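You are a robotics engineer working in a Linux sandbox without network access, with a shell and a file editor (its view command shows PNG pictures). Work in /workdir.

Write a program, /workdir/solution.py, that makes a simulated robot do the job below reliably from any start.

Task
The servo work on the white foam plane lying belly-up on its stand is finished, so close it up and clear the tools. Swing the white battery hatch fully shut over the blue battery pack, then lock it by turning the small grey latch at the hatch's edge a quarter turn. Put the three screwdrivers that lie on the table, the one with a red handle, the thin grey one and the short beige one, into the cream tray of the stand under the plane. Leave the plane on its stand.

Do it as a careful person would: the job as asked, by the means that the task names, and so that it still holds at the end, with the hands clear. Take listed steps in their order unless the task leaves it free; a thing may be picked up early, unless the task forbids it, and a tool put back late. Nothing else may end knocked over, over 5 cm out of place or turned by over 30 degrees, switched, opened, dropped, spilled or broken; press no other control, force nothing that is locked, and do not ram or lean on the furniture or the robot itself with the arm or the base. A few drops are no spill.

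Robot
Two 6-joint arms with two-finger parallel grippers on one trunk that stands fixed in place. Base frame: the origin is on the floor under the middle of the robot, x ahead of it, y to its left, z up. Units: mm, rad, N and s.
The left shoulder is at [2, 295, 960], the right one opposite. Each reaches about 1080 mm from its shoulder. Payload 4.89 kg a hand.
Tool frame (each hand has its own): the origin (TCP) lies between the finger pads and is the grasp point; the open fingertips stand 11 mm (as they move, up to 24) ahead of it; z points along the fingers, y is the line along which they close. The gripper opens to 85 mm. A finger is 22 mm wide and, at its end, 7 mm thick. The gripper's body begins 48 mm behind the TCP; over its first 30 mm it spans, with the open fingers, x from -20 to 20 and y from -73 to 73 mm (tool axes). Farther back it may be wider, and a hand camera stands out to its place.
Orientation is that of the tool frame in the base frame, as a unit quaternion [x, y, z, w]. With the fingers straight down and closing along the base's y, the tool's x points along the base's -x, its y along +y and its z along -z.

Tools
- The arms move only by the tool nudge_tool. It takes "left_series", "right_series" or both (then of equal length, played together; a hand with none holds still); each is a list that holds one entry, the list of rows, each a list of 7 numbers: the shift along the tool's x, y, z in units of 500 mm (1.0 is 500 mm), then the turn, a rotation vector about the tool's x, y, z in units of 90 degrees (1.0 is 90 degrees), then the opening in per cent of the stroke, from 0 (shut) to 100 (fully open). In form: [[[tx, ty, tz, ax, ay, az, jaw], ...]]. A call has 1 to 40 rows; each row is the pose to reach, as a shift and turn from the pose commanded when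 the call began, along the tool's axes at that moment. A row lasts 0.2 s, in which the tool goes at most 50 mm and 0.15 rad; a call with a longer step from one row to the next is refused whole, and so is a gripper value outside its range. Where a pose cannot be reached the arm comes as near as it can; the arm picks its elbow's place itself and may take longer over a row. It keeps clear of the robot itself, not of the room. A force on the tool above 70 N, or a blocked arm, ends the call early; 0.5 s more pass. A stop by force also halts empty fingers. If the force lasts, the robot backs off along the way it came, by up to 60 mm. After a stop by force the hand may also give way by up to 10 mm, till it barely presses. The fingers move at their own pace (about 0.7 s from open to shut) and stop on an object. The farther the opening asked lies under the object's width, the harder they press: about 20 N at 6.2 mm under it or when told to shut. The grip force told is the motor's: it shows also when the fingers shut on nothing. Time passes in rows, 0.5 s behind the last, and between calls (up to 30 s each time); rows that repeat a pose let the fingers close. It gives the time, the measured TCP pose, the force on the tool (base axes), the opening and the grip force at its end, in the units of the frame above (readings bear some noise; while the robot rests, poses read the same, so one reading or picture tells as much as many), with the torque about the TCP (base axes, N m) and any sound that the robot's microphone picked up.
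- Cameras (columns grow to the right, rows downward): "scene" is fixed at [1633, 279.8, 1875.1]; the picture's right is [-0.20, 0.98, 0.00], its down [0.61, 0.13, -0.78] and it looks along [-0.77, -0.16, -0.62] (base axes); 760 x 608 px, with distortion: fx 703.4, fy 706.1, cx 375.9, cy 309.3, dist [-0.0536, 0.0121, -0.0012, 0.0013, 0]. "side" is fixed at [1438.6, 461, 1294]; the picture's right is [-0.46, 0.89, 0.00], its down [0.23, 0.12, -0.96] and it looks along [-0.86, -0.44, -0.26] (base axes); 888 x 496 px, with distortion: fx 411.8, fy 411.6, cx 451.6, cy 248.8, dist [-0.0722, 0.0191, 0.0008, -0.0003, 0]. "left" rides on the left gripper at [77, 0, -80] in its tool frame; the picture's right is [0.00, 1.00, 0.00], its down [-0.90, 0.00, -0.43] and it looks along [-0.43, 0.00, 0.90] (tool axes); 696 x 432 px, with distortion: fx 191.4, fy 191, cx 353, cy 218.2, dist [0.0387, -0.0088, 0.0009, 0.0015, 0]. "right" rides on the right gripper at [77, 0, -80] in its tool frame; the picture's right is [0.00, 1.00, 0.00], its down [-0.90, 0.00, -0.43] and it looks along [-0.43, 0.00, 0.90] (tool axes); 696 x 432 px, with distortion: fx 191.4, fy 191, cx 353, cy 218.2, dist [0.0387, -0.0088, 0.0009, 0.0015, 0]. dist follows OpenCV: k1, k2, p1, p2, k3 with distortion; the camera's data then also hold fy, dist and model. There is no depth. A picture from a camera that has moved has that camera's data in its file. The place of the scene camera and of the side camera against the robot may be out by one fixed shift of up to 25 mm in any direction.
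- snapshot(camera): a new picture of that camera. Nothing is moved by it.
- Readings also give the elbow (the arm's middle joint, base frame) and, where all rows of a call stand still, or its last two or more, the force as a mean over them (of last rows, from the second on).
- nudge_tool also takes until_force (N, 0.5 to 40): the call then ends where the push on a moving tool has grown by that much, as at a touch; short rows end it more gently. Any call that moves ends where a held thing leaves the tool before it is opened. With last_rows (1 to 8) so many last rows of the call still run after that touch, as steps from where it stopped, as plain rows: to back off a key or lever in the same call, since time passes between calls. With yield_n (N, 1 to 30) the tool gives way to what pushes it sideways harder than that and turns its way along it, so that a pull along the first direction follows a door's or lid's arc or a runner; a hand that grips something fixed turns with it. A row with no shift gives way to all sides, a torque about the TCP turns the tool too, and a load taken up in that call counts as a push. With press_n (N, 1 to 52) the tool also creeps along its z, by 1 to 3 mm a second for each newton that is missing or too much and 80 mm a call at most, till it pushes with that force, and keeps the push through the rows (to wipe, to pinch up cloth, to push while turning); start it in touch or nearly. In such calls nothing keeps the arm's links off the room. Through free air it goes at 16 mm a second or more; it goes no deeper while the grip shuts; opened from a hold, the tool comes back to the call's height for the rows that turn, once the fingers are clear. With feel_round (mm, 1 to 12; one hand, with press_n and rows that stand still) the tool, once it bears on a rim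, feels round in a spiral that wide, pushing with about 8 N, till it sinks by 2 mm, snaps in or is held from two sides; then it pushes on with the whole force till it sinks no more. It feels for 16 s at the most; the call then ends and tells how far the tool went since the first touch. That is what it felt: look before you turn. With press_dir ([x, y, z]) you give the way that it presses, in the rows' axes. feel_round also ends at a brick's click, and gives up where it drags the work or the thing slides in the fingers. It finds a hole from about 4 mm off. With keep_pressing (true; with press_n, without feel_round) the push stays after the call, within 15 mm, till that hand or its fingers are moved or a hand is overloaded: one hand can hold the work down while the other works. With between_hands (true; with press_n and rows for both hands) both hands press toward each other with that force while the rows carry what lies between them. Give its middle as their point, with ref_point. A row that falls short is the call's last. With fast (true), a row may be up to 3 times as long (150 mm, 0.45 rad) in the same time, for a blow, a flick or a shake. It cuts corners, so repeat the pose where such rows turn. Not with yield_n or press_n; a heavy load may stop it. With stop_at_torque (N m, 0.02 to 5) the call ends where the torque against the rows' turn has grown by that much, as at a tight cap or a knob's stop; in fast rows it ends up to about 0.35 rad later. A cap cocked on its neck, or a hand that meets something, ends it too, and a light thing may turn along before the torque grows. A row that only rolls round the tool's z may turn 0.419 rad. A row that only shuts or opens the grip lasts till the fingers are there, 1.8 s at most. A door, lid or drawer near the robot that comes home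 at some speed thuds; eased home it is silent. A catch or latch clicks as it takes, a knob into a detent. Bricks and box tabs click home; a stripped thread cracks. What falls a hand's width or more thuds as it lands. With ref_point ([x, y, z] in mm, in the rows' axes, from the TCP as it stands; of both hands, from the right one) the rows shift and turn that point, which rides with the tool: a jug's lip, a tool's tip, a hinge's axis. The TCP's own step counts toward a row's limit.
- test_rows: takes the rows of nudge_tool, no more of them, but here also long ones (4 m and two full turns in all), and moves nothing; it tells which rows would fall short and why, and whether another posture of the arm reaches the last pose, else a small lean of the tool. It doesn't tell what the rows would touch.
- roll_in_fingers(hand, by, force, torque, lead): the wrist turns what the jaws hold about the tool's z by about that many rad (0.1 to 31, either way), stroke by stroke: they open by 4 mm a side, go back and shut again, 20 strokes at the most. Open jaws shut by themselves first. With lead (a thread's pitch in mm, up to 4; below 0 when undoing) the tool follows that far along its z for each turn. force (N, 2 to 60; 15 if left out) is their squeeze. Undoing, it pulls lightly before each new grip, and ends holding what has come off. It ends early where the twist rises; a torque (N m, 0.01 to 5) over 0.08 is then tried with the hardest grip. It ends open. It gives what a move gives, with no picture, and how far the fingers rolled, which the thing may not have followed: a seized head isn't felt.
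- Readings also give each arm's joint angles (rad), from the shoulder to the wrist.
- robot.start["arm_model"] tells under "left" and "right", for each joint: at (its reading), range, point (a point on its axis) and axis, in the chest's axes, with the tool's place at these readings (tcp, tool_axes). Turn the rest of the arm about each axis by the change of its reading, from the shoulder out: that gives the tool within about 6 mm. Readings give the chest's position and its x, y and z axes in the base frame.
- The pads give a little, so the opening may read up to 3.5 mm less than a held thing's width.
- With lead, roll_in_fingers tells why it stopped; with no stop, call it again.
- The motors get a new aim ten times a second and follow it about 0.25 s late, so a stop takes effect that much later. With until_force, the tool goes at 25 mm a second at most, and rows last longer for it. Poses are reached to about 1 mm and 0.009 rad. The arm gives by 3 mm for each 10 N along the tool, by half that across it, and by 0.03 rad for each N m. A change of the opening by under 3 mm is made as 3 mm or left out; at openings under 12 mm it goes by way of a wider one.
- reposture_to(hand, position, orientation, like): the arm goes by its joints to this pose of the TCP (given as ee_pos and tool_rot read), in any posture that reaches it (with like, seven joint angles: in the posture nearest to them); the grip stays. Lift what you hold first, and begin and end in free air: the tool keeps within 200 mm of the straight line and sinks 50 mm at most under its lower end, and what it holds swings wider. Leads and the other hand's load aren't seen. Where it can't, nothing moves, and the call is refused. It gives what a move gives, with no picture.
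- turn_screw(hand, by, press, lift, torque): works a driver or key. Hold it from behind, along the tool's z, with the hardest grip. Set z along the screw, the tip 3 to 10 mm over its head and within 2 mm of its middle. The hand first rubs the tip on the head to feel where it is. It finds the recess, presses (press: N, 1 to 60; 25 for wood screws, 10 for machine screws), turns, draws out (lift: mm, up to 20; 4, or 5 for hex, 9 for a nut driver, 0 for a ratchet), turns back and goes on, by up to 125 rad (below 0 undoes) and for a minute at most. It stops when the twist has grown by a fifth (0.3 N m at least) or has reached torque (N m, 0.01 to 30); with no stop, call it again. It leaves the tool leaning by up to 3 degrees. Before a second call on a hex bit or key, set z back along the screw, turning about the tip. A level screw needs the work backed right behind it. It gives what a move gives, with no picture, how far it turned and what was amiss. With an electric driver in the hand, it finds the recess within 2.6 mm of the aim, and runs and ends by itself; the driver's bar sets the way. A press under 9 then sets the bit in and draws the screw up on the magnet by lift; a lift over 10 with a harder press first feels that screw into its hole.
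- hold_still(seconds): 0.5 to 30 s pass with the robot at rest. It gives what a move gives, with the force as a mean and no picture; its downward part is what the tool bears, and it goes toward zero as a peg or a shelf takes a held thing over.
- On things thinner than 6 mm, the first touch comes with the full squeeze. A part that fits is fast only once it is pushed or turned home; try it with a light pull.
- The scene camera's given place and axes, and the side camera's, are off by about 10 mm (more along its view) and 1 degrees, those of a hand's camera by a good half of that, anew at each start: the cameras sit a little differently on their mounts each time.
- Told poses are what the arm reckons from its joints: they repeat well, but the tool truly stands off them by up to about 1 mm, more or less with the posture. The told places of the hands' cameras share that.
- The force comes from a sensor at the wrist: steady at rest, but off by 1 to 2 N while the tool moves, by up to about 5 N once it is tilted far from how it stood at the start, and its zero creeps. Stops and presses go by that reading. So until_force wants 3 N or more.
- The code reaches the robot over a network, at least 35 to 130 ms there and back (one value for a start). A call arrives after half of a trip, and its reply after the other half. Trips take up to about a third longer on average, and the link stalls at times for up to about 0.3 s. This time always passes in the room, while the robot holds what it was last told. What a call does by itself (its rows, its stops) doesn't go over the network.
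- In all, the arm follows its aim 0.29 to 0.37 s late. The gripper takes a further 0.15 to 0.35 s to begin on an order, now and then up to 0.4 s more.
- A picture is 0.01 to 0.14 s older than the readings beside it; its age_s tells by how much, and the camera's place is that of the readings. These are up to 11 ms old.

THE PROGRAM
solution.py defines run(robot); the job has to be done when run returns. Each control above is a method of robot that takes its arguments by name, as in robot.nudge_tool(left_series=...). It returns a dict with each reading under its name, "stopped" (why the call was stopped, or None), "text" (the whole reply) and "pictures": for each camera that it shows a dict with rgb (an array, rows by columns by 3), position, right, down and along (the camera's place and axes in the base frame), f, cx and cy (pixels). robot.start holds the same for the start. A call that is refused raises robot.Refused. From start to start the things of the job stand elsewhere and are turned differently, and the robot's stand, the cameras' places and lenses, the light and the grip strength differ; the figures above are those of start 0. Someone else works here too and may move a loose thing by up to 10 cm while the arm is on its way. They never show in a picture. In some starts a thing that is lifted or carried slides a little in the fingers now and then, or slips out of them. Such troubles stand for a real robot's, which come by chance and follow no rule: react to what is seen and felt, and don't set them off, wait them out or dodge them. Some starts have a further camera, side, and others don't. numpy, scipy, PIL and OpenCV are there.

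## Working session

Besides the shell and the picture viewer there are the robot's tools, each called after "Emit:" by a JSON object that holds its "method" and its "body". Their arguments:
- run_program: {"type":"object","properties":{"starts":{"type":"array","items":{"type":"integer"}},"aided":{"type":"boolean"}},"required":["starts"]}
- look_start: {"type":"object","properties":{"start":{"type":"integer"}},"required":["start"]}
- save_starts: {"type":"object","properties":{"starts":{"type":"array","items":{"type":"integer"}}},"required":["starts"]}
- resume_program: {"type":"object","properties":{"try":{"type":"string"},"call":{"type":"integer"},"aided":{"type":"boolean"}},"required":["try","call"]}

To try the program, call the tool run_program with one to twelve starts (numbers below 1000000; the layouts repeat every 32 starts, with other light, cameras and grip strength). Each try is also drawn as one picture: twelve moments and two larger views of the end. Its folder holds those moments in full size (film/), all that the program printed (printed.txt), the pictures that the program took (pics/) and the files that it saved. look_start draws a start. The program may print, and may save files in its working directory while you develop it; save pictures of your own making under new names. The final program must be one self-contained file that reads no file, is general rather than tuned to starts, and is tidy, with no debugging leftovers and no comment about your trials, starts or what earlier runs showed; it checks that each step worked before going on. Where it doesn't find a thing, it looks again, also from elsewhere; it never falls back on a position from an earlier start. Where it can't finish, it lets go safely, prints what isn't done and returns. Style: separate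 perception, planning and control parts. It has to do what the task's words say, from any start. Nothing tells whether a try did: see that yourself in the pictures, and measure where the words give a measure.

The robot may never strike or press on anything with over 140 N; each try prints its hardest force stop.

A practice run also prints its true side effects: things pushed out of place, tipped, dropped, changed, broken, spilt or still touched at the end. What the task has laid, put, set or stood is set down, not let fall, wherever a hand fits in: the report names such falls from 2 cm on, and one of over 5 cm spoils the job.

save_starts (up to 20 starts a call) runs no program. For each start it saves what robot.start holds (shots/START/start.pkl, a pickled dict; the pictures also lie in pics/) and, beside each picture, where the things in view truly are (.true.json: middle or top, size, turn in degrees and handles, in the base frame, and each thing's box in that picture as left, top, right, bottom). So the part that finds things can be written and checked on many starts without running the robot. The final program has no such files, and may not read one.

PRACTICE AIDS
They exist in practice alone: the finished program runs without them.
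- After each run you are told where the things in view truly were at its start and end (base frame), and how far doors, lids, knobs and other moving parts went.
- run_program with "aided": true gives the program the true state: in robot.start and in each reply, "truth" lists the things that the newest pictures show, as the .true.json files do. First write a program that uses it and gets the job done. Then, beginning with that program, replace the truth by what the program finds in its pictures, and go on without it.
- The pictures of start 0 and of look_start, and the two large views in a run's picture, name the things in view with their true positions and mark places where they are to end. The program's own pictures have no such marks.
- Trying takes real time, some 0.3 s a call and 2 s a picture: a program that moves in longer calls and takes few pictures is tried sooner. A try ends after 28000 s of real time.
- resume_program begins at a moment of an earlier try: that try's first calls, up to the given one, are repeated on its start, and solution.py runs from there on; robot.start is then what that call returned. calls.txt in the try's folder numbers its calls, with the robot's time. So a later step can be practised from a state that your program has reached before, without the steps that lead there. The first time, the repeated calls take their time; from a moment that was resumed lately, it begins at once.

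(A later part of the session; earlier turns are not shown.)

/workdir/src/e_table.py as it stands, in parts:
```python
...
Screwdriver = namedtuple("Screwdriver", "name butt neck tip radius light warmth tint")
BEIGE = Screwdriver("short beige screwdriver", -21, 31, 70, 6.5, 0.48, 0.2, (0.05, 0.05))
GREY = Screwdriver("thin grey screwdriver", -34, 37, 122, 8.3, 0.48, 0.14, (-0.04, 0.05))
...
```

Emit:
{"method": "run_program", "body": {"starts": [2365,1063,96,1273,2398], "aided": true}}

```text
start 2365: the program ran to its end; ended at 143 s after 55 calls; force stops 0; side effects: none; picture: runs/028_start2365/film.png
truly, at the start (base frame, mm): battery hatch middle [721.0, -140.0, 1166.0], turned to 80.0 degrees (shut 0.0, open 165.0); hatch latch middle [650.0, -86.0, 1131.0], turned to 90.0 degrees (shut 0.0, open 90.0); flat screwdriver middle [750.0, 319.0, 770.0], turned -59.0 degrees; parts tray middle [741.0, -72.0, 797.0], turned 168.0 degrees; fine screwdriver middle [716.0, 232.0, 768.0], turned 135.0 degrees; pocket screwdriver middle [640.0, 166.0, 766.0], turned 135.0 degrees; elevator link adjuster middle [246.0, -55.0, 1092.0], turned to 360.0 degrees (shut 0.0, open 1080.0); left main wheel middle [603.0, -210.0, 1194.0], turned to -0.2 degrees (shut 0.0, open 360.0); elevator middle [209.0, -11.0, 1068.0], turned to 3.0 degrees (shut 0.0, open 30.0); rudder link adjuster middle [255.0, 10.0, 1033.0], turned to -360.0 degrees (shut 0.0, open 1080.0); right main wheel middle [646.0, 38.0, 1200.0], turned to -0.2 degrees (shut 0.0, open 360.0); foam trainer plane middle [589.0, -76.0, 1037.0], turned 170.0 degrees; battery strap middle [692.0, -115.0, 1086.0], its own corners [[696.0, -130.0, 1064.0], [680.0, -127.0, 1065.0], [688.0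, -88.0, 1090.0], [704.0, -91.0, 1089.0]], 79% lying open; rudder middle [181.0, -3.0, 976.0], turned to -3.0 degrees (shut 0.0, open 35.0); battery pack middle [694.0, -108.0, 1074.0], turned 170.0 degrees
truly, at the end (base frame, mm): battery hatch middle [721.0, -140.0, 1166.0], turned to 80.0 degrees (shut 0.0, open 165.0); hatch latch middle [650.0, -86.0, 1131.0], turned to 90.0 degrees (shut 0.0, open 90.0); flat screwdriver middle [750.0, 319.0, 770.0], turned -59.0 degrees; parts tray middle [741.0, -72.0, 797.0], turned 168.0 degrees; fine screwdriver middle [716.0, 232.0, 768.0], turned 135.0 degrees; pocket screwdriver middle [689.0, 88.0, 766.0], turned 151.0 degrees; left main wheel middle [603.0, -210.0, 1194.0], turned to -0.2 degrees (shut 0.0, open 360.0); servo horn middle [849.0, 424.0, 788.0], turned to -45.0 degrees (shut 0.0, open 60.0); servo tester knob middle [890.0, 390.0, 785.0], turned to -120.0 degrees (shut -120.0, open 120.0); servo tester middle [884.0, 396.0, 773.0], turned 135.0 degrees; elevator trim slider middle [942.0, 111.0, 815.0], slid to 0.0 (shut -9.0, open 9.0); model stand middle [671.0, -69.0, 939.0], turned 168.0 degrees; right main wheel middle [646.0, 38.0, 1200.0], turned to -0.2 degrees (shut 0.0, open 360.0); elevator stick middle [960.0, 80.0, 831.0], turned to -0.0 degrees (shut 0.0, open 25.0); transmitter power switch middle [984.0, 124.0, 814.0], slid to 11.0 (shut 0.0, open 11.0); aileron gimbal middle [960.0, 80.0, 802.0], turned to 0.0 degrees (shut 0.0, open 25.0)
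truly, parts that move: battery hatch turns from 0 (shut) to 165 (open) degrees: 80 at the start, 80 to 80 on the way, 80 at the end; hatch latch turns from 0 (shut) to 90 (open) degrees: 90 at the start, 90 to 90 on the way, 90 at the end; elevator link adjuster turns from 0 (shut) to 1080 (open) degrees: 360 at the start, 360 to 360 on the way, 360 at the end; left main wheel turns from 0 (shut) to 360 (open) degrees: -0.2 at the start, -0.2 to -0.2 on the way, -0.2 at the end; elevator turns from 0 (shut) to 30 (open) degrees: 3 at the start, 3 to 3 on the way, 3 at the end; rudder link adjuster turns from 0 (shut) to 1080 (open) degrees: -360 at the start, -360 to -360 on the way, -360 at the end; right main wheel turns from 0 (shut) to 360 (open) degrees: -0.2 at the start, -0.2 to -0.2 on the way, -0.2 at the end; rudder turns from 0 (shut) to 35 (open) degrees: -3 at the start, -3 to -3 on the way, -3 at the end

start 1063: the program ran to its end; ended at 329 s after 166 calls; force stops 0; side effects: none; picture: runs/028_start1063/film.png
truly, at the start (base frame, mm): battery hatch middle [686.0, -105.0, 1166.0], turned to 80.0 degrees (shut 0.0, open 165.0); hatch latch middle [615.0, -51.0, 1131.0], turned to 90.0 degrees (shut 0.0, open 90.0); flat screwdriver middle [774.0, 302.0, 770.0], turned -12.0 degrees; parts tray middle [705.0, -36.0, 797.0], turned 168.0 degrees; fine screwdriver middle [681.0, 267.0, 768.0], turned 135.0 degrees; pocket screwdriver middle [605.0, 202.0, 766.0], turned 135.0 degrees; right main wheel middle [611.0, 73.0, 1200.0], turned to -0.2 degrees (shut 0.0, open 360.0); elevator link adjuster middle [211.0, -20.0, 1092.0], turned to 360.0 degrees (shut 0.0, open 1080.0); elevator middle [173.0, 25.0, 1068.0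], turned to 3.0 degrees (shut 0.0, open 30.0); rudder link adjuster middle [219.0, 45.0, 1033.0], turned to -360.0 degrees (shut 0.0, open 1080.0)
truly, at the end (base frame, mm): battery hatch middle [686.0, -105.0, 1166.0], turned to 80.0 degrees (shut 0.0, open 165.0); hatch latch middle [615.0, -51.0, 1131.0], turned to 90.0 degrees (shut 0.0, open 90.0); flat screwdriver middle [774.0, 302.0, 770.0], turned -12.0 degrees; parts tray middle [705.0, -36.0, 797.0], turned 168.0 degrees; fine screwdriver middle [681.0, 267.0, 768.0], turned 135.0 degrees; pocket screwdriver middle [518.0, 39.0, 766.0], turned 127.0 degrees; elevator trim slider middle [907.0, 146.0, 815.0], slid to 0.0 (shut -9.0, open 9.0); left main wheel middle [567.0, -175.0, 1194.0], turned to -0.2 degrees (shut 0.0, open 360.0); servo tester knob middle [855.0, 425.0, 785.0], turned to -120.0 degrees (shut -120.0, open 120.0); servo horn middle [813.0, 459.0, 788.0], turned to -45.0 degrees (shut 0.0, open 60.0); servo tester middle [849.0, 431.0, 773.0], turned 135.0 degrees; elevator stick middle [925.0, 115.0, 831.0], turned to -0.0 degrees (shut 0.0, open 25.0); transmitter power switch middle [949.0, 159.0, 814.0], slid to 11.0 (shut 0.0, open 11.0); aileron gimbal middle [925.0, 115.0, 802.0], turned to 0.0 degrees (shut 0.0, open 25.0); radio transmitter middle [970.0, 124.0, 791.0], turned -149.0 degrees; rudder trim slider middle [980.0, 190.0, 815.0], slid to 0.0 (shut -9.0, open 9.0)
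truly, parts that move: battery hatch turns from 0 (shut) to 165 (open) degrees: 80 at the start, 80 to 80 on the way, 80 at the end; hatch latch turns from 0 (shut) to 90 (open) degrees: 90 at the start, 90 to 90 on the way, 90 at the end; right main wheel turns from 0 (shut) to 360 (open) degrees: -0.2 at the start, -0.2 to -0.2 on the way, -0.2 at the end; elevator link adjuster turns from 0 (shut) to 1080 (open) degrees: 360 at the start, 360 to 360 on the way, 360 at the end; elevator turns from 0 (shut) to 30 (open) degrees: 3 at the start, 3 to 3 on the way, 3 at the end; rudder link adjuster turns from 0 (shut) to 1080 (open) degrees: -360 at the start, -360 to -360 on the way, -360 at the end; left main wheel turns from 0 (shut) to 360 (open) degrees: -0.2 at the start, -0.2 to -0.2 on the way, -0.2 at the end; elevator trim slider slides from -9 (shut) to 9 (open) mm: 0 at the start, 0 to 0 on the way, 0 at the end

start 96: the program ran to its end; ended at 305 s after 126 calls; force stops 0; side effects: none; picture: runs/028_start96/film.png
truly, at the start (base frame, mm): battery hatch middle [721.0, -140.0, 1166.0], turned to 80.0 degrees (shut 0.0, open 165.0); hatch latch middle [650.0, -86.0, 1131.0], turned to 90.0 degrees (shut 0.0, open 90.0); flat screwdriver middle [758.0, 361.0, 770.0], turned 117.0 degrees; parts tray middle [741.0, -72.0, 797.0], turned 168.0 degrees; fine screwdriver middle [716.0, 232.0, 768.0], turned 135.0 degrees; pocket screwdriver middle [640.0, 166.0, 766.0], turned 135.0 degrees; right main wheel middle [646.0, 38.0, 1200.0], turned to -0.2 degrees (shut 0.0, open 360.0); elevator link adjuster middle [246.0, -55.0, 1092.0], turned to 360.0 degrees (shut 0.0, open 1080.0); elevator middle [209.0, -11.0, 1068.0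], turned to 3.0 degrees (shut 0.0, open 30.0); rudder link adjuster middle [255.0, 10.0, 1033.0], turned to -360.0 degrees (shut 0.0, open 1080.0)
truly, at the end (base frame, mm): battery hatch middle [721.0, -140.0, 1166.0], turned to 80.0 degrees (shut 0.0, open 165.0); hatch latch middle [650.0, -86.0, 1131.0], turned to 90.0 degrees (shut 0.0, open 90.0); flat screwdriver middle [758.0, 361.0, 770.0], turned 117.0 degrees; parts tray middle [740.0, -72.0, 797.0], turned 169.0 degrees; fine screwdriver middle [716.0, 232.0, 768.0], turned 135.0 degrees; pocket screwdriver middle [702.0, 114.0, 766.0], turned 145.0 degrees; model stand middle [671.0, -69.0, 939.0], turned 168.0 degrees; left main wheel middle [603.0, -210.0, 1193.0], turned to -0.2 degrees (shut 0.0, open 360.0); elevator trim slider middle [942.0, 111.0, 815.0], slid to 0.0 (shut -9.0, open 9.0); foam trainer plane middle [589.0, -76.0, 1037.0], turned 170.0 degrees; elevator stick middle [960.0, 80.0, 831.0], turned to -0.0 degrees (shut 0.0, open 25.0); aileron gimbal middle [960.0, 80.0, 802.0], turned to 0.0 degrees (shut 0.0, open 25.0); hook-and-loop tab middle [698.0, -79.0, 1087.0], turned 170.0 degrees; battery pack middle [694.0, -108.0, 1074.0], turned 170.0 degrees; transmitter power switch middle [984.0, 124.0, 814.0], slid to 11.0 (shut 0.0, open 11.0); radio transmitter middle [1005.0, 88.0, 791.0], turned -149.0 degrees
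truly, parts that move: battery hatch turns from 0 (shut) to 165 (open) degrees: 80 at the start, 80 to 80 on the way, 80 at the end; hatch latch turns from 0 (shut) to 90 (open) degrees: 90 at the start, 90 to 90 on the way, 90 at the end; right main wheel turns from 0 (shut) to 360 (open) degrees: -0.2 at the start, -0.2 to -0.1 on the way, -0.1 at the end; elevator link adjuster turns from 0 (shut) to 1080 (open) degrees: 360 at the start, 360 to 360 on the way, 360 at the end; elevator turns from 0 (shut) to 30 (open) degrees: 3 at the start, 3 to 3 on the way, 3 at the end; rudder link adjuster turns from 0 (shut) to 1080 (open) degrees: -360 at the start, -360 to -360 on the way, -360 at the end; left main wheel turns from 0 (shut) to 360 (open) degrees: -0.2 at the start, -0.2 to -0.2 on the way, -0.2 at the end; elevator trim slider slides from -9 (shut) to 9 (open) mm: 0 at the start, 0 to 0 on the way, 0 at the end

start 1273: the program ran to its end; ended at 392 s after 158 calls; force stops 0; side effects: none; picture: runs/028_start1273/film.png
truly, at the start (base frame, mm): battery hatch middle [721.0, -140.0, 1166.0], turned to 80.0 degrees (shut 0.0, open 165.0); hatch latch middle [650.0, -86.0, 1131.0], turned to 90.0 degrees (shut 0.0, open 90.0); flat screwdriver middle [764.0, 324.0, 770.0], turned -78.0 degrees; parts tray middle [741.0, -72.0, 797.0], turned 168.0 degrees; fine screwdriver middle [716.0, 232.0, 768.0], turned 135.0 degrees; pocket screwdriver middle [640.0, 166.0, 766.0], turned 135.0 degrees; elevator middle [209.0, -11.0, 1068.0], turned to 3.0 degrees (shut 0.0, open 30.0); elevator link adjuster middle [246.0, -55.0, 1092.0], turned to 360.0 degrees (shut 0.0, open 1080.0); right main wheel middle [646.0, 38.0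, 1200.0], turned to -0.2 degrees (shut 0.0, open 360.0); rudder middle [181.0, -3.0, 976.0], turned to -3.0 degrees (shut 0.0, open 35.0)
truly, at the end (base frame, mm): battery hatch middle [721.0, -140.0, 1166.0], turned to 80.0 degrees (shut 0.0, open 165.0); hatch latch middle [650.0, -86.0, 1131.0], turned to 90.0 degrees (shut 0.0, open 90.0); flat screwdriver middle [764.0, 324.0, 770.0], turned -78.0 degrees; parts tray middle [741.0, -72.0, 797.0], turned 168.0 degrees; fine screwdriver middle [716.0, 232.0, 768.0], turned 135.0 degrees; pocket screwdriver middle [645.0, 103.0, 766.0], turned 122.0 degrees; model stand middle [671.0, -69.0, 939.0], turned 168.0 degrees; left main wheel middle [603.0, -210.0, 1194.0], turned to -0.2 degrees (shut 0.0, open 360.0); foam trainer plane middle [589.0, -76.0, 1037.0], turned 170.0 degrees; battery pack middle [694.0, -108.0, 1074.0], turned 170.0 degrees; elevator trim slider middle [942.0, 111.0, 815.0], slid to 0.0 (shut -9.0, open 9.0); battery strap middle [692.0, -115.0, 1086.0], its own corners [[696.0, -130.0, 1064.0], [680.0, -127.0, 1065.0], [688.0, -88.0, 1090.0], [704.0, -91.0, 1089.0]], 79% lying open; elevator stick middle [960.0, 80.0, 831.0], turned to -0.0 degrees (shut 0.0, open 25.0); right main wheel middle [646.0, 38.0, 1200.0], turned to -0.2 degrees (shut 0.0, open 360.0); aileron gimbal middle [960.0, 80.0, 802.0], turned to 0.0 degrees (shut 0.0, open 25.0); transmitter power switch middle [984.0, 124.0, 814.0], slid to 11.0 (shut 0.0, open 11.0)
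truly, parts that move: battery hatch turns from 0 (shut) to 165 (open) degrees: 80 at the start, 80 to 80 on the way, 80 at the end; hatch latch turns from 0 (shut) to 90 (open) degrees: 90 at the start, 90 to 90 on the way, 90 at the end; elevator turns from 0 (shut) to 30 (open) degrees: 3 at the start, 3 to 3 on the way, 3 at the end; elevator link adjuster turns from 0 (shut) to 1080 (open) degrees: 360 at the start, 360 to 360 on the way, 360 at the end; right main wheel turns from 0 (shut) to 360 (open) degrees: -0.2 at the start, -0.2 to -0.2 on the way, -0.2 at the end; rudder turns from 0 (shut) to 35 (open) degrees: -3 at the start, -3 to -3 on the way, -3 at the end; left main wheel turns from 0 (shut) to 360 (open) degrees: -0.2 at the start, -0.2 to -0.2 on the way, -0.2 at the end; elevator trim slider slides from -9 (shut) to 9 (open) mm: 0 at the start, 0 to 0 on the way, 0 at the end

start 2398: the program ran to its end; ended at 304 s after 134 calls; force stops 0; side effects: none; picture: runs/028_start2398/film.png
truly, at the start (base frame, mm): battery hatch middle [686.0, -105.0, 1166.0], turned to 80.0 degrees (shut 0.0, open 165.0); hatch latch middle [615.0, -51.0, 1131.0], turned to 90.0 degrees (shut 0.0, open 90.0); flat screwdriver middle [814.0, 339.0, 770.0], turned -13.0 degrees; parts tray middle [705.0, -36.0, 797.0], turned 168.0 degrees; fine screwdriver middle [681.0, 267.0, 768.0], turned 135.0 degrees; pocket screwdriver middle [605.0, 202.0, 766.0], turned 135.0 degrees; left main wheel middle [567.0, -175.0, 1194.0], turned to -0.2 degrees (shut 0.0, open 360.0); elevator link adjuster middle [211.0, -20.0, 1092.0], turned to 360.0 degrees (shut 0.0, open 1080.0); right main wheel middle [611.0, 73.0, 1200.0], turned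 to -0.2 degrees (shut 0.0, open 360.0); rudder link adjuster middle [219.0, 45.0, 1033.0], turned to -360.0 degrees (shut 0.0, open 1080.0); elevator middle [173.0, 25.0, 1068.0], turned to 3.0 degrees (shut 0.0, open 30.0); foam trainer plane middle [554.0, -41.0, 1037.0], turned 170.0 degrees; battery strap middle [656.0, -80.0, 1086.0], its own corners [[661.0, -94.0, 1064.0], [645.0, -92.0, 1065.0], [653.0, -53.0, 1090.0], [669.0, -56.0, 1089.0]], 79% lying open; battery pack middle [659.0, -72.0, 1074.0], turned 170.0 degrees; rudder middle [146.0, 33.0, 976.0], turned to -3.0 degrees (shut 0.0, open 35.0); battery lead middle [732.0, -85.0, 1089.0]
truly, at the end (base frame, mm): battery hatch middle [686.0, -105.0, 1166.0], turned to 80.0 degrees (shut 0.0, open 165.0); hatch latch middle [615.0, -51.0, 1131.0], turned to 90.0 degrees (shut 0.0, open 90.0); flat screwdriver middle [814.0, 339.0, 770.0], turned -13.0 degrees; parts tray middle [705.0, -36.0, 797.0], turned 168.0 degrees; fine screwdriver middle [681.0, 267.0, 768.0], turned 135.0 degrees; pocket screwdriver middle [626.0, 132.0, 766.0], turned 146.0 degrees; model stand middle [635.0, -34.0, 939.0], turned 168.0 degrees; left main wheel middle [567.0, -175.0, 1194.0], turned to -0.2 degrees (shut 0.0, open 360.0); foam trainer plane middle [554.0, -41.0, 1037.0], turned 170.0 degrees; hook-and-loop tab middle [663.0, -44.0, 1087.0], turned 170.0 degrees; battery pack middle [659.0, -72.0, 1074.0], turned 170.0 degrees; elevator trim slider middle [907.0, 146.0, 815.0], slid to 0.0 (shut -9.0, open 9.0); battery strap middle [656.0, -80.0, 1086.0], its own corners [[661.0, -94.0, 1064.0], [645.0, -92.0, 1065.0], [653.0, -53.0, 1090.0], [669.0, -56.0, 1089.0]], 79% lying open; elevator stick middle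 [925.0, 115.0, 831.0], turned to -0.0 degrees (shut 0.0, open 25.0); aileron gimbal middle [925.0, 115.0, 802.0], turned to 0.0 degrees (shut 0.0, open 25.0); right main wheel middle [611.0, 73.0, 1200.0], turned to -0.2 degrees (shut 0.0, open 360.0)
truly, parts that move: battery hatch turns from 0 (shut) to 165 (open) degrees: 80 at the start, 80 to 80 on the way, 80 at the end; hatch latch turns from 0 (shut) to 90 (open) degrees: 90 at the start, 90 to 90 on the way, 90 at the end; left main wheel turns from 0 (shut) to 360 (open) degrees: -0.2 at the start, -0.2 to -0.2 on the way, -0.2 at the end; elevator link adjuster turns from 0 (shut) to 1080 (open) degrees: 360 at the start, 360 to 360 on the way, 360 at the end; right main wheel turns from 0 (shut) to 360 (open) degrees: -0.2 at the start, -0.2 to -0.2 on the way, -0.2 at the end; rudder link adjuster turns from 0 (shut) to 1080 (open) degrees: -360 at the start, -360 to -360 on the way, -360 at the end; elevator turns from 0 (shut) to 30 (open) degrees: 3 at the start, 3 to 3 on the way, 3 at the end; rudder turns from 0 (shut) to 35 (open) degrees: -3 at the start, -3 to -3 on the way, -3 at the end
```

```bash
cd /workdir; for d in runs/028_*; do echo "#### $d"; grep -v "reach_down True\|tucked thin\|tucked red" $d/notes.txt | sed 's/short beige screwdriver//; s/ slope 0//'; done
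```

```text
#### runs/028_start1063
=== TARGET [-160.  114.  -48.] yaw 125
14.0 search beige [-126.  199.  -48.] yaw 134
37.6 draw_out 0.0 None
51.7 search beige [-126.  201.  -48.] yaw 133
73.5 draw_out 0.0 None
87.5 search beige [-126.  201.  -48.] yaw 132
   TRUTH [-124.  198.  -51.] yaw 133
97.2 approach [-125.  199.  -48.] yaw 132 Hold(along=0, width=13.0, opening=29.0) lean 15
=== TARGET [-54. 138. -48.] yaw 129
97.2 search beige [-126.  201.  -48.] yaw 132
125.1 draw_out 3.8 None
tucked  [-56. 137.] 128 [0.9 1.  0.8] [96. 24. 42.]
140.8 search beige [-56. 137. -48.] yaw 128
   TRUTH [-53. 135. -50.] yaw 128
tucked  [-55. 138.] 129 [1.  1.  0.9] [24.  6. 11.]
148.1 approach [-55. 138. -48.] yaw 129 Hold(along=57, width=3.5, opening=14) lean 20
165.7 draw_out 3.8 None
   TRUTH [-54. 201. -50.] yaw 127
=== TARGET [-60. 165. -48.] yaw 124
181.4 search beige [-56. 202. -48.] yaw 126
203.1 draw_out 3.8 None
218.1 search beige [-61. 164. -48.] yaw 122
   TRUTH [-59. 163. -49.] yaw 124
223.6 approach [-60. 162. -48.] yaw 123 Hold(along=48, width=3.5, opening=16) lean 0
239.9 draw_out 3.8 None
   TRUTH [-62. 205. -49.] yaw 122
=== TARGET [-157.  108.  -48.] yaw 127
257.3 search beige [-64. 205. -48.] yaw 121
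283.7 draw_out 3.8 None
299.8 search beige [-159.  111.  -48.] yaw 127
   TRUTH [-155.  108.  -50.] yaw 128
311.1 approach [-157.  109.  -48.] yaw 129 Hold(along=48, width=3.5, opening=16) lean 26
324.7 draw_out 0.0 None
   TRUTH [-176.   18.  -50.] yaw 127
#### runs/028_start1273
=== TARGET [-88. 112. -48.] yaw 129
14.2 search beige [-126.  199.  -48.] yaw 135
49.1 draw_out 4.1 None
tucked  [-89. 113.] 129 [0.9 1.  0.8] [96. 24.  6.]
69.6 search beige [-89. 113. -48.] yaw 129
   TRUTH [-87. 111. -50.] yaw 130
tucked  [-88. 113.] 132 [1.  1.  0.9] [24.  6.  1.]
83.7 approach [-88. 113. -48.] yaw 132 Hold(along=48, width=3.5, opening=16) lean 30
101.8 draw_out 4.1 None
   TRUTH [-87. 201. -50.] yaw 129
=== TARGET [-105.  117.  -48.] yaw 139
123.8 search beige [-88. 200. -48.] yaw 129
157.7 draw_out 4.1 None
tucked  [-106.  119.] 138 [0.9 1.  0.8] [96. 24. 28.]
178.3 search beige [-106.  119.  -48.] yaw 138
   TRUTH [-104.  118.  -50.] yaw 140
tucked  [-107.  118.] 139 [1.  1.  0.9] [24.  6.  9.]
192.2 approach [-107.  118.  -48.] yaw 139 Hold(along=48, width=3.5, opening=16) lean 26
211.1 draw_out 4.1 None
   TRUTH [-103.  201.  -50.] yaw 139
=== TARGET [-51. 149. -48.] yaw 127
231.9 search beige [-104.  200.  -48.] yaw 139
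261.7 draw_out 4.1 None
282.0 search beige [-52. 147. -48.] yaw 127
   TRUTH [-50. 148. -50.] yaw 127
tucked  [-53. 147.] 126 [1.  1.  0.9] [24.  6.  6.]
292.5 approach [-53. 147. -48.] yaw 126 Hold(along=48, width=3.5, opening=16) lean 25
310.5 draw_out 4.1 None
   TRUTH [-50. 203. -50.] yaw 127
=== TARGET [-111.  135.  -48.] yaw 122
331.2 search beige [-51. 202. -48.] yaw 127
361.4 draw_out 4.1 None
381.6 search beige [-112.  143.  -40.] slope -11 yaw 129
   TRUTH [-111.  135.  -50.] yaw 122
391.6 approach [-113.  141.  -42.] slope -10 yaw 127 Hold(along=48, width=3.5, opening=16) lean 15
#### runs/028_start2365
=== TARGET [-59. 137. -48.] yaw 150
14.3 search beige [-125.  198.  -48.] yaw 135
46.3 draw_out 0.0 None
65.8 search beige [-119.  201.  -48.] yaw 142
97.4 draw_out 4.0 None
tucked  [-59. 138.] 151 [0.5 0.7 0.7] [96. 24. 45.]
tucked  [-59. 138.] 149 [0.6 0.9 0.6] [78. 18. 41.]
135.7 search beige None
   TRUTH [-58. 138. -50.] yaw 151
#### runs/028_start2398
=== TARGET [-79. 123. -48.] yaw 137
14.3 search beige [-125.  199.  -48.] yaw 135
50.9 draw_out 4.0 None
tucked  [-78. 120.] 135 [0.7 0.9 0.6] [96. 24.  7.]
73.1 search beige [-78. 120. -48.] yaw 135
   TRUTH [-79. 121. -50.] yaw 137
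tucked  [-84. 114.] 129 [0.9 1.  0. ] [24.  6.  0.]
86.5 approach [-84. 114. -48.] yaw 129 Hold(along=57, width=3.5, opening=14) lean 30
106.1 draw_out 4.0 None
   TRUTH [-77. 202. -50.] yaw 136
=== TARGET [-60. 148. -48.] yaw 133
128.8 search beige [-77. 202. -48.] yaw 136
153.7 draw_out 4.0 None
170.3 search beige [-60. 149. -48.] yaw 133
   TRUTH [-60. 148. -50.] yaw 133
176.7 approach [-61. 148. -48.] yaw 135 Hold(along=48, width=3.5, opening=16) lean 20
193.8 draw_out 4.0 None
   TRUTH [-58. 201. -50.] yaw 133
=== TARGET [-163.  114.  -48.] yaw 129
213.8 search beige [-59. 202. -48.] yaw 133
232.9 draw_out 0.0 None
TROUBLE the left arm was stopped on its way
=== TARGET [-90. 139. -48.] yaw 146
249.5 search beige [-58. 203. -48.] yaw 134
275.8 draw_out 4.0 None
292.8 search beige [-89. 148. -36.] slope -15 yaw 154
   TRUTH [-89. 139. -50.] yaw 146
304.1 approach [-90. 144. -43.] slope -9 yaw 152 Hold(along=48, width=3.5, opening=16) lean 18
#### runs/028_start96
=== TARGET [-116.  113.  -48.] yaw 134
14.6 search beige [-126.  199.  -48.] yaw 135
53.0 draw_out 4.1 None
tucked  [-115.  112.] 132 [0.9 1.  0.8] [94. 24. 39.]
74.2 search beige [-115.  112.  -48.] yaw 132
   TRUTH [-114.  111.  -50.] yaw 133
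89.4 approach [-117.  113.  -48.] yaw 132 Hold(along=48, width=3.5, opening=16) lean 26
109.5 draw_out 4.1 None
   TRUTH [-112.  199.  -50.] yaw 130
=== TARGET [-178.  121.  -48.] yaw 123
132.9 search beige [-112.  200.  -48.] yaw 130
153.1 draw_out 0.0 None
TROUBLE the left arm was stopped on its way
=== TARGET [-53. 163. -48.] yaw 145
168.8 search beige [-113.  199.  -48.] yaw 134
196.5 draw_out 4.1 None
217.6 search beige [-53. 164. -48.] yaw 144
   TRUTH [-52. 164. -50.] yaw 145
228.7 approach [-52. 164. -48.] yaw 145 Hold(along=48, width=3.5, opening=16) lean 25
=== TARGET [-156.  110.  -48.] yaw 145
228.7 search beige [-53. 164. -48.] yaw 144
248.8 reach_down False
263.8 search beige [-53. 165. -48.] yaw 144
279.7 reach_down False
294.6 search beige [-53. 164. -48.] yaw 144
   TRUTH [-52. 164. -50.] yaw 145
305.3 approach [-52. 164. -48.] yaw 144 Hold(along=48, width=3.5, opening=16) lean 25
```

```bash
cd /workdir && ls && ls src dev && wc -l src/*.py && cat src/e_table.py
```

```text
__pycache__
dev
out
pics
runs
shots
solution.py
src
src_hooks
src_v22
src_v23
src_v26
start0
dev:
ba0.py
build.py
c2365.py
cache.py
cam0.py
colstat.py
common.py
dead.py
dead2.py
dead3.py
drop.py
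drop2.py
ex1.py
ex2.py
ex3.py
fitfeat.py
force.py
fp.py
latchlog.py
latchscan.py
lib0.py
margins.py
mont.py
mountstat.py
note.py
padfit.py
pale.py
pale2.py
planeerr.py
reg.py
res12.py
res616.py
resx.py
sdstat.py
sim.py
simshift.py
simstand.py
steep.py
steep2.py
summ.py
t.py
t2.py
trace.py
traystat.py
traystat2.py
tuck0.py
tuck1.py
tucker.py

src:
0_doc.py
a_geom.py
b_view.py
c_calib.py
d_plane.py
e_table.py
k_kin.py
l_plan.py
p_hand.py
q_plane.py
r_tools.py
   10 src/0_doc.py
   61 src/a_geom.py
  121 src/b_view.py
   97 src/c_calib.py
   82 src/d_plane.py
  270 src/e_table.py
  139 src/k_kin.py
  178 src/l_plan.py
  107 src/p_hand.py
  121 src/q_plane.py
  244 src/r_tools.py
 1430 total


# ======================================================================== perception: the tray and the screwdrivers
# The tray's frame has its origin in the middle of its rim; x points to the plane's nose, z up.
# A screwdriver's frame has its origin on its axis, where the handle is gripped; x points to the tip, z up.

TRAY_HALF = np.array([106.0, 150.0])
TRAY_FLOOR, RODS, TABLE = -25.0, -31.0, -54.0                   # heights in the tray's frame
NEAR_ROD, FAR_ROD = 100.0, -123.0                               # y of the two rods that the tray rests on
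WHOLE_TABLE = ((-350, 300), (-50, 700))                         # extents in the tray's x and y
BY_THE_TRAY = ((-200, 100), (60, 360))
UNDER_THE_TRAY = ((-240, 120), (108, 290))

# Its handle's colour is told by its least lightness, by how much warmer it is than the cloth, and by how much warmer
# and pinker than the tray.
Screwdriver = namedtuple("Screwdriver", "name butt neck tip radius light warmth tint")
BEIGE = Screwdriver("short beige screwdriver", -21, 31, 70, 6.5, 0.48, 0.2, (0.05, 0.05))
GREY = Screwdriver("thin grey screwdriver", -34, 37, 122, 8.3, 0.48, 0.14, (-0.04, 0.05))
RED = Screwdriver("red screwdriver", -41, 46, 119, 10.0, 0.15, 0.9, (0.8, 0.9))


def find_tray(views, guess, leeway):
    """The cream tray's frame, sought within the leeway (x, y, z) round the guess, and how well it fits."""
    x, y = TRAY_HALF
    cream = Outline("warmth").edge((-x, 10 - y, 0), (-x, y - 10, 0), (1, 0, 0), 24)
    cream.edge((10 - x, -y, 0), (x - 10, -y, 0), (0, 1, 0), 10).edge((10 - x, y, 0), (x - 10, y, 0), (0, -1, 0), 16)
    cream.edge((10 - x, y - 2, -34), (x - 10, y - 2, -34), (0, -1, 0), 10)
    rim = Outline().edge((-x, 0, 0), (-x, y - 10, 0), (1, 0, 0), 12).edge((x, 0, 0), (x, y - 30, 0), (-1, 0, 0), 12)
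    rim.line((10 - x, y - 1, 0), (x - 10, y - 1, 0), (0, 1.3, 0), 12, -1)

    def score(frames):
        return cream.score(views, frames, 2, 1.0, 0.1) + rim.score(views, frames, 1, 0.7)

    spans = [range(-far, far + 1, step) for far, step in zip(leeway, (6, 6, 10))]
    steps = list(itertools.product(*spans, [0], [0], range(-8, 9, 4)))
    tray = cream.best(views, guess @ displaced(steps), 6, 1.5, 1)[0]
    spread = np.array([2, 2, min(leeway[2], 3), 0, 0, 1])
    tray, _ = climb(lambda frames: cream.score(views, frames, 4, 1.5, 0.1), tray, 2 * spread)
    return climb(score, tray, spread)


def screwdriver_parts(tool):
    """Outlines of the handle's sides and ends, which are warmer in colour than the cloth, and of the shaft.

    The last two are the shaft's root and the whole shaft, which may stick out over the table's edge; either will do.
    """
    butt, neck, radius = tool.butt, tool.neck, tool.radius
    sides = [Outline("warmth").edge((butt + 5, side * radius, 0), (neck - 12, side * radius, 0), (0, -side, 0), 8)
             for side in (1, -1)]
    ends = [Outline("warmth").edge((butt, -radius / 3, 0), (butt, radius / 3, 0), (1, 0, 0), 3),
            Outline("warmth").edge((neck - 2, -radius / 2, 0), (neck - 2, radius / 2, 0), (-1, 0, 0), 2)]
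    shafts = [Outline("streaks").line((neck + 5, 0, 0), (end, 0, 0), (0, 2.2, 0), 12, -1)
              for end in (neck + 30, tool.tip - 8)]
    return sides + ends + shafts


def part_scores(tool, parts, views, frames, reach):
    """For each part and frame, how clearly the part shows in those views that have it in sight."""
    scores = []
    for part in parts:
        full = 0.7 * tool.warmth if part.channel == "warmth" else 0.05
        shown = np.tanh(np.array([part.contrasts(view, frames, reach, 0.8) for view in views]) / full)
        scores.append(np.nansum(shown, axis=(0, 2)) / np.maximum(np.isfinite(shown).sum(axis=(0, 2)), len(part.points)))
    return np.array(scores)


def table_map(views, channel, level, extent):
    """A grid of places on a level frame, within the extent, and the channel's mean at each; NaN where none is seen."""
    xs, ys = (np.arange(*span, 3.0) for span in extent)
    rows = level @ pose([(0, y, 0) for y in ys])
    maps = np.ma.masked_invalid([view.sample(channel, 1.0, rows, [(x, 0, 0) for x in xs]) for view in views])
    return np.dstack(np.meshgrid(xs, ys, [0])), np.float32(maps.mean(axis=0).filled(np.nan))


def warm_spots(views, level, extent):
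    """Places on a level frame, within the extent and off the tray, that are warmer in colour than their surround."""
    spots, warmth = table_map(views, "warmth", level, extent)
    disc = cv2.getStructuringElement(cv2.MORPH_ELLIPSE, (11, 11))
    above = np.isfinite(warmth) * cv2.morphologyEx(np.nan_to_num(warmth, nan=9), cv2.MORPH_TOPHAT, disc)
    return spots[(cv2.erode(above, np.ones((3, 3))) > 0.04) & (np.abs(spots[..., :2]) > TRAY_HALF).any(axis=2)]


def has_colour(tool, views, frames, end):
    """For each frame, whether it has the colour of this screwdriver's handle, with even cloth round it up to end."""
    def seen(channel, xs, ys):
        points = list(itertools.product(xs, ys, [0]))
        return np.ma.masked_invalid(np.hstack([view.sample(channel, 1.0, frames, points) for view in views]))

    along = np.linspace(tool.butt + 6, tool.neck - 18, 5)
    stripes = [np.ma.median(seen("warmth", along, [y * tool.radius]), axis=1) for y in (-0.5, 0, 0.5)]
    handle = np.ma.stack(stripes).max(axis=0)                       # a highlight may run along one of the stripes
    around = seen("warmth", np.linspace(tool.butt, end, 8), (tool.radius + 8, -tool.radius - 8))
    cloth = np.ma.median(around, axis=1)
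    even = (np.abs(around - cloth[:, None]) < 0.07).mean(axis=1) > 0.6
    light = np.ma.median(seen("light", along, [0]), axis=1) > tool.light
    share = (handle - cloth) / tool.warmth
    return (even & light & (share > 0.4) & (share < 1.8)).filled(False)


def resting_frames(tool, views, tray, extent, slope):
    """Frames that a screwdriver may have with its tip raised by slope (degrees) and its lower end on the table."""
    rise = -np.sin(np.radians(slope)) * (tool.butt if slope >= 0 else tool.tip)
    level = tray @ pose((0, 0, TABLE + tool.radius - 0.5 + rise))
    turns = np.array([pose(rotation=turned("zy", yaw, -slope)) for yaw in range(0, 360, 10)])
    return (level @ pose(warm_spots(views, level, extent))[:, None] @ turns).reshape(-1, 4, 4)


def find_screwdriver(tool, views, tray, extent, leaning=False):
    """The screwdriver's frame if it lies on the table, within the extent in the tray's x and y, else None.

    One that is leaning, on the tray or on something else, takes views from several places.
    """
    def score(frames):
        ends = apply(np.linalg.inv(tray) @ frames, [(tool.butt + tool.radius, 0, 0), (tool.tip, 0, 0)])
        off_table = np.abs((ends[..., 2] - (tool.radius, 0)).min(axis=1) - TABLE)
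        return part_scores(tool, parts, views, frames, 2.5).mean(axis=0) - 0.01 * off_table

    if not views:
        return None
    if leaning:
        slopes, end, spread = (-15, 15, 30, 45, 60), tool.neck, (3, 2, 4, 0, 5, 4)
    else:
        slopes, end, spread = (0,), tool.tip, (3, 2, 0, 0, 0, 4)
    frames = np.vstack([resting_frames(tool, views, tray, extent, slope) for slope in slopes])
    if len(frames):
        frames = frames[in_batches(lambda batch: has_colour(tool, views, batch, end), frames)]
    if not len(frames):
        return None
    parts = screwdriver_parts(tool)
    rough = in_batches(lambda batch: part_scores(tool, parts[:4], views, batch, 4).mean(axis=0), frames)
    best, found = 0.33, None
    for _ in range(8):
        frame = frames[rough.argmax()]
        near = np.linalg.norm(frames[:, :3, 3] - frame[:3, 3], axis=1) < 25
        rough[near & (frames[:, :3, 0] @ frame[:3, 0] > 0.9)] = -1
        frame, _ = climb(score, frame, spread, 9, 80)
        *handle, neck, root, shaft = part_scores(tool, parts, views, frame[None], 3)[:, 0]
        if leaning and (np.abs(apply(np.linalg.inv(tray) @ frame, (tool.neck, 0, 0))[:2]) < TRAY_HALF + 20).all():
            neck = 0.6 * min(root, shaft)                           # against the cream tray, only the shaft shows
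        weakest = min(*handle, neck, 0.8 * max(root, shaft))
        if weakest > best and has_colour(tool, views, frame[None], end)[0]:
            best, found = weakest, frame
    return found


def past_tray(view, tray):
    """The view without the tray, whose walls lean out, and the nearer rod, which leaves the table below them."""
    def in_the_way(rays):
        camera = np.linalg.inv(tray) @ view.pose
        rays = rays @ camera[:3, :3].T
        rim, floor, rod = (camera[:2, 3] + rays[:, :2] * (z - camera[2, 3]) / np.minimum(rays[:, 2:], -1e-3)
                           for z in (0, TRAY_FLOOR - 3, RODS))
        return ((np.abs(rim) < TRAY_HALF + 4).all(axis=1) | (np.abs(floor) < TRAY_HALF - 4).all(axis=1) |
                (np.abs(rod[:, 1] - NEAR_ROD) < 7))

    return view.masked(in_the_way)


def tucked(tool, frames, tray):
    """Whether a screwdriver that lies like this reaches under the tray or the nearer rod."""
    x, y, _ = apply(np.linalg.inv(tray) @ frames, np.linspace((tool.butt, 0, 0), (tool.tip, 0, 0), 12)).T
    return ((np.abs(x) < TRAY_HALF[0] + 2) & (y < TRAY_HALF[1] + 2) | (y < NEAR_ROD + 6)).any(axis=0)


def find_tucked(tool, views, tray, extent):
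    """The frame of a screwdriver whose handle is more or less hidden under the tray, or None.

    Its shaft has to show as a streak that ends at the tip, and its handle wherever that would be in sight.
    """
    def signs(frames, reach):
        """For the shaft, the tip and the handle: how clearly each shows in sum, and at how many points it may."""
        shown = [np.tanh(np.hstack([part.contrasts(view, frames, far * reach, 0.8) for view in views]) / full)
                 for part, far, full in ((shaft, 1, 0.05), (tip, 1.5, 0.05), (handle, 1, 0.7 * tool.warmth))]
        return np.array([(np.nansum(part, axis=1), np.isfinite(part).sum(axis=1)) for part in shown]).transpose(1, 0, 2)

    def score(frames, reach=2.5):
        sums, counts = signs(frames, reach)
        return (sums - 0.3 * counts).sum(axis=0)

    if not views:
        return None
    views = [past_tray(view, tray) for view in views]
    shaft = Outline("streaks").line((tool.neck + 5, 0, 0), (tool.tip - 3, 0, 0), (0, 2.2, 0), 12, -1)
    tip = Outline("streaks").edge((tool.tip, -0.5, 0), (tool.tip, 0.5, 0), (-1, 0, 0), 6)
    handle = Outline("warmth")
    for side in (1, -1):
        handle.edge((tool.butt + 5, side * tool.radius, 0), (tool.neck - 8, side * tool.radius, 0), (0, -side, 0), 8)
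    level = tray @ pose((0, 0, TABLE + tool.radius - 0.5))
    spots, streaks = table_map(views, "streaks", level, extent)
    turns = displaced([(0, 0, 0, 0, 0, yaw) for yaw in range(0, 360, 6)]) @ pose((3 - tool.tip, 0, 0))
    frames = (level @ pose(spots[streaks > 0.035])[:, None] @ turns).reshape(-1, 4, 4)
    frames = frames[tucked(tool, frames @ pose((-15, 0, 0)), tray)]
    if not len(frames):
        return None
    starts = frames[np.argsort(-in_batches(lambda batch: score(batch, 3), frames))[:4]] @ pose((tool.tip - 15, 0, 0))
    back = pose((15 - tool.tip, 0, 0))
    fits = [climb(lambda batch: score(batch @ back), start, (3, 1.5, 0, 0, 0, 4), 9, 80) for start in starts]
    frame = max(fits, key=lambda fit: fit[1])[0] @ back
    sums, counts = signs(frame[None], 3)[..., 0]
    NOTE('tucked', tool.name, (np.linalg.inv(tray) @ frame)[:2, 3].round(), round(heading(frame)), (sums / np.maximum(counts, 1)).round(2), counts)
    return frame if (sums > (0.5, 0.5, 0.3) * counts + (8, 2, -6)).all() else None


def leans(frame):
    """Whether a screwdriver with this frame has one end off the table."""
    return abs(frame[2, 0]) > 1e-3


def find_screwdrivers(tools, views, tray):
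    """Those of the screwdrivers that lie on the table, lean by the tray or stick out under it, with their frames."""
    def keep(tool, frame):
        """Note a find, unless it has its handle or its tip where another has."""
        if frame is not None:
            marks = apply(frame, [(0, 0, 0), (tool.tip, 0, 0)])
            taken = [apply(seen, [(0, 0, 0), (other.tip, 0, 0)]) for other, seen in found.items()]
            if all(np.linalg.norm((marks - others)[:, :2], axis=1).min() > 14 for others in taken):
                found[tool] = frame

    def missing():
        return sorted(set(tools) - set(found), key=lambda tool: tool.butt)

    found = {}
    for extent, leaning in ((WHOLE_TABLE, False), (BY_THE_TRAY, True)):
        for tool in missing():                                      # longest first: a short one may fit on a long one
            keep(tool, find_screwdriver(tool, views, tray, extent, leaning))
    for tool in reversed(missing()):                                # shortest first: a long shaft may fit a short one
        keep(tool, find_tucked(tool, views, tray, UNDER_THE_TRAY))
    return found


def find_again(tool, lying, view, earlier, tray):
    """The screwdriver's frame by a new view from above or, where that alone won't do, by earlier views with it."""
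    def around(point, far):
        return [(middle - far, middle + far) for middle in apply(np.linalg.inv(tray) @ lying, point)[:2]]

    if leans(lying):
        return find_screwdriver(tool, [view, *earlier], tray, around((0, 0, 0), 30), leaning=True)
    seen = find_screwdriver(tool, [view], tray, around((0, 0, 0), 160))
    return find_tucked(tool, [view], tray, around((tool.tip, 0, 0), 20)) if seen is None else seen


def shows_in_tray(tool, view, tray):
    """Whether the screwdriver lies within the tray: a shaft and a handle darker than the floor, of the right tint."""
    def tints(frames, points):
        return np.stack([view.sample(channel, 1.5, frames, points) for channel in ("warmth", "pinkness")], axis=-1)

    def likeness(frames, points):
        misses = np.linalg.norm(tints(frames, points) - cream - tool.tint, axis=-1) / np.linalg.norm(tool.tint)
        return np.nan_to_num(np.exp(-misses ** 2 / 0.5)).mean(axis=1)

    def darkness(frames):
        floor = np.maximum(*(view.sample("light", 0.7, frames, rod + (0, y, 0)) for y in (-6, 6))).mean(axis=1)
        flanks = np.maximum(*(view.sample("light", 0.7, frames, handle + (0, y * tool.radius, 0)) for y in (-0.7, 0.7)))
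        return np.nan_to_num(np.tanh((floor - flanks.mean(axis=1)) / 0.05))

    def score(frames):
        ends = apply(np.linalg.inv(tray) @ frames, [(tool.butt + 5, 0, 0), (tool.tip - 5, 0, 0)])
        within = (np.abs(ends[..., :2]) < TRAY_HALF).all(axis=(1, 2))
        signs = likeness(frames, handle), darkness(frames), shaft.score([view], frames, 2.5, 0.7, 0.08)
        return within * np.min(signs, axis=0)

    handle = np.linspace((tool.butt + 8, 0, 0), (tool.neck - 12, 0, 0), 8)
    rod = np.linspace((tool.neck + 5, 0, 0), (tool.tip - 8, 0, 0), 2)
    shaft = Outline().line(*rod, (0, 2.2, 0), 12)
    places = tray @ pose(list(itertools.product(range(-98, 99, 2), range(-140, 141, 5), [TRAY_FLOOR + tool.radius])))
    cream = np.nanmedian(tints(places, handle[:1]), axis=(0, 1))
    places = places[np.argsort(-likeness(places, [(-3, 0, 0), (3, 0, 0), (0, -3, 0), (0, 3, 0)]))[:200]]
    frames = (places[:, None] @ displaced([(0, 0, 0, 0, 0, yaw) for yaw in range(0, 360, 3)])).reshape(-1, 4, 4)
    _, fit = climb(score, frames[in_batches(score, frames).argmax()], (3, 1, 0, 0, 0, 1), 6, 80)
    return fit > 0.66
```

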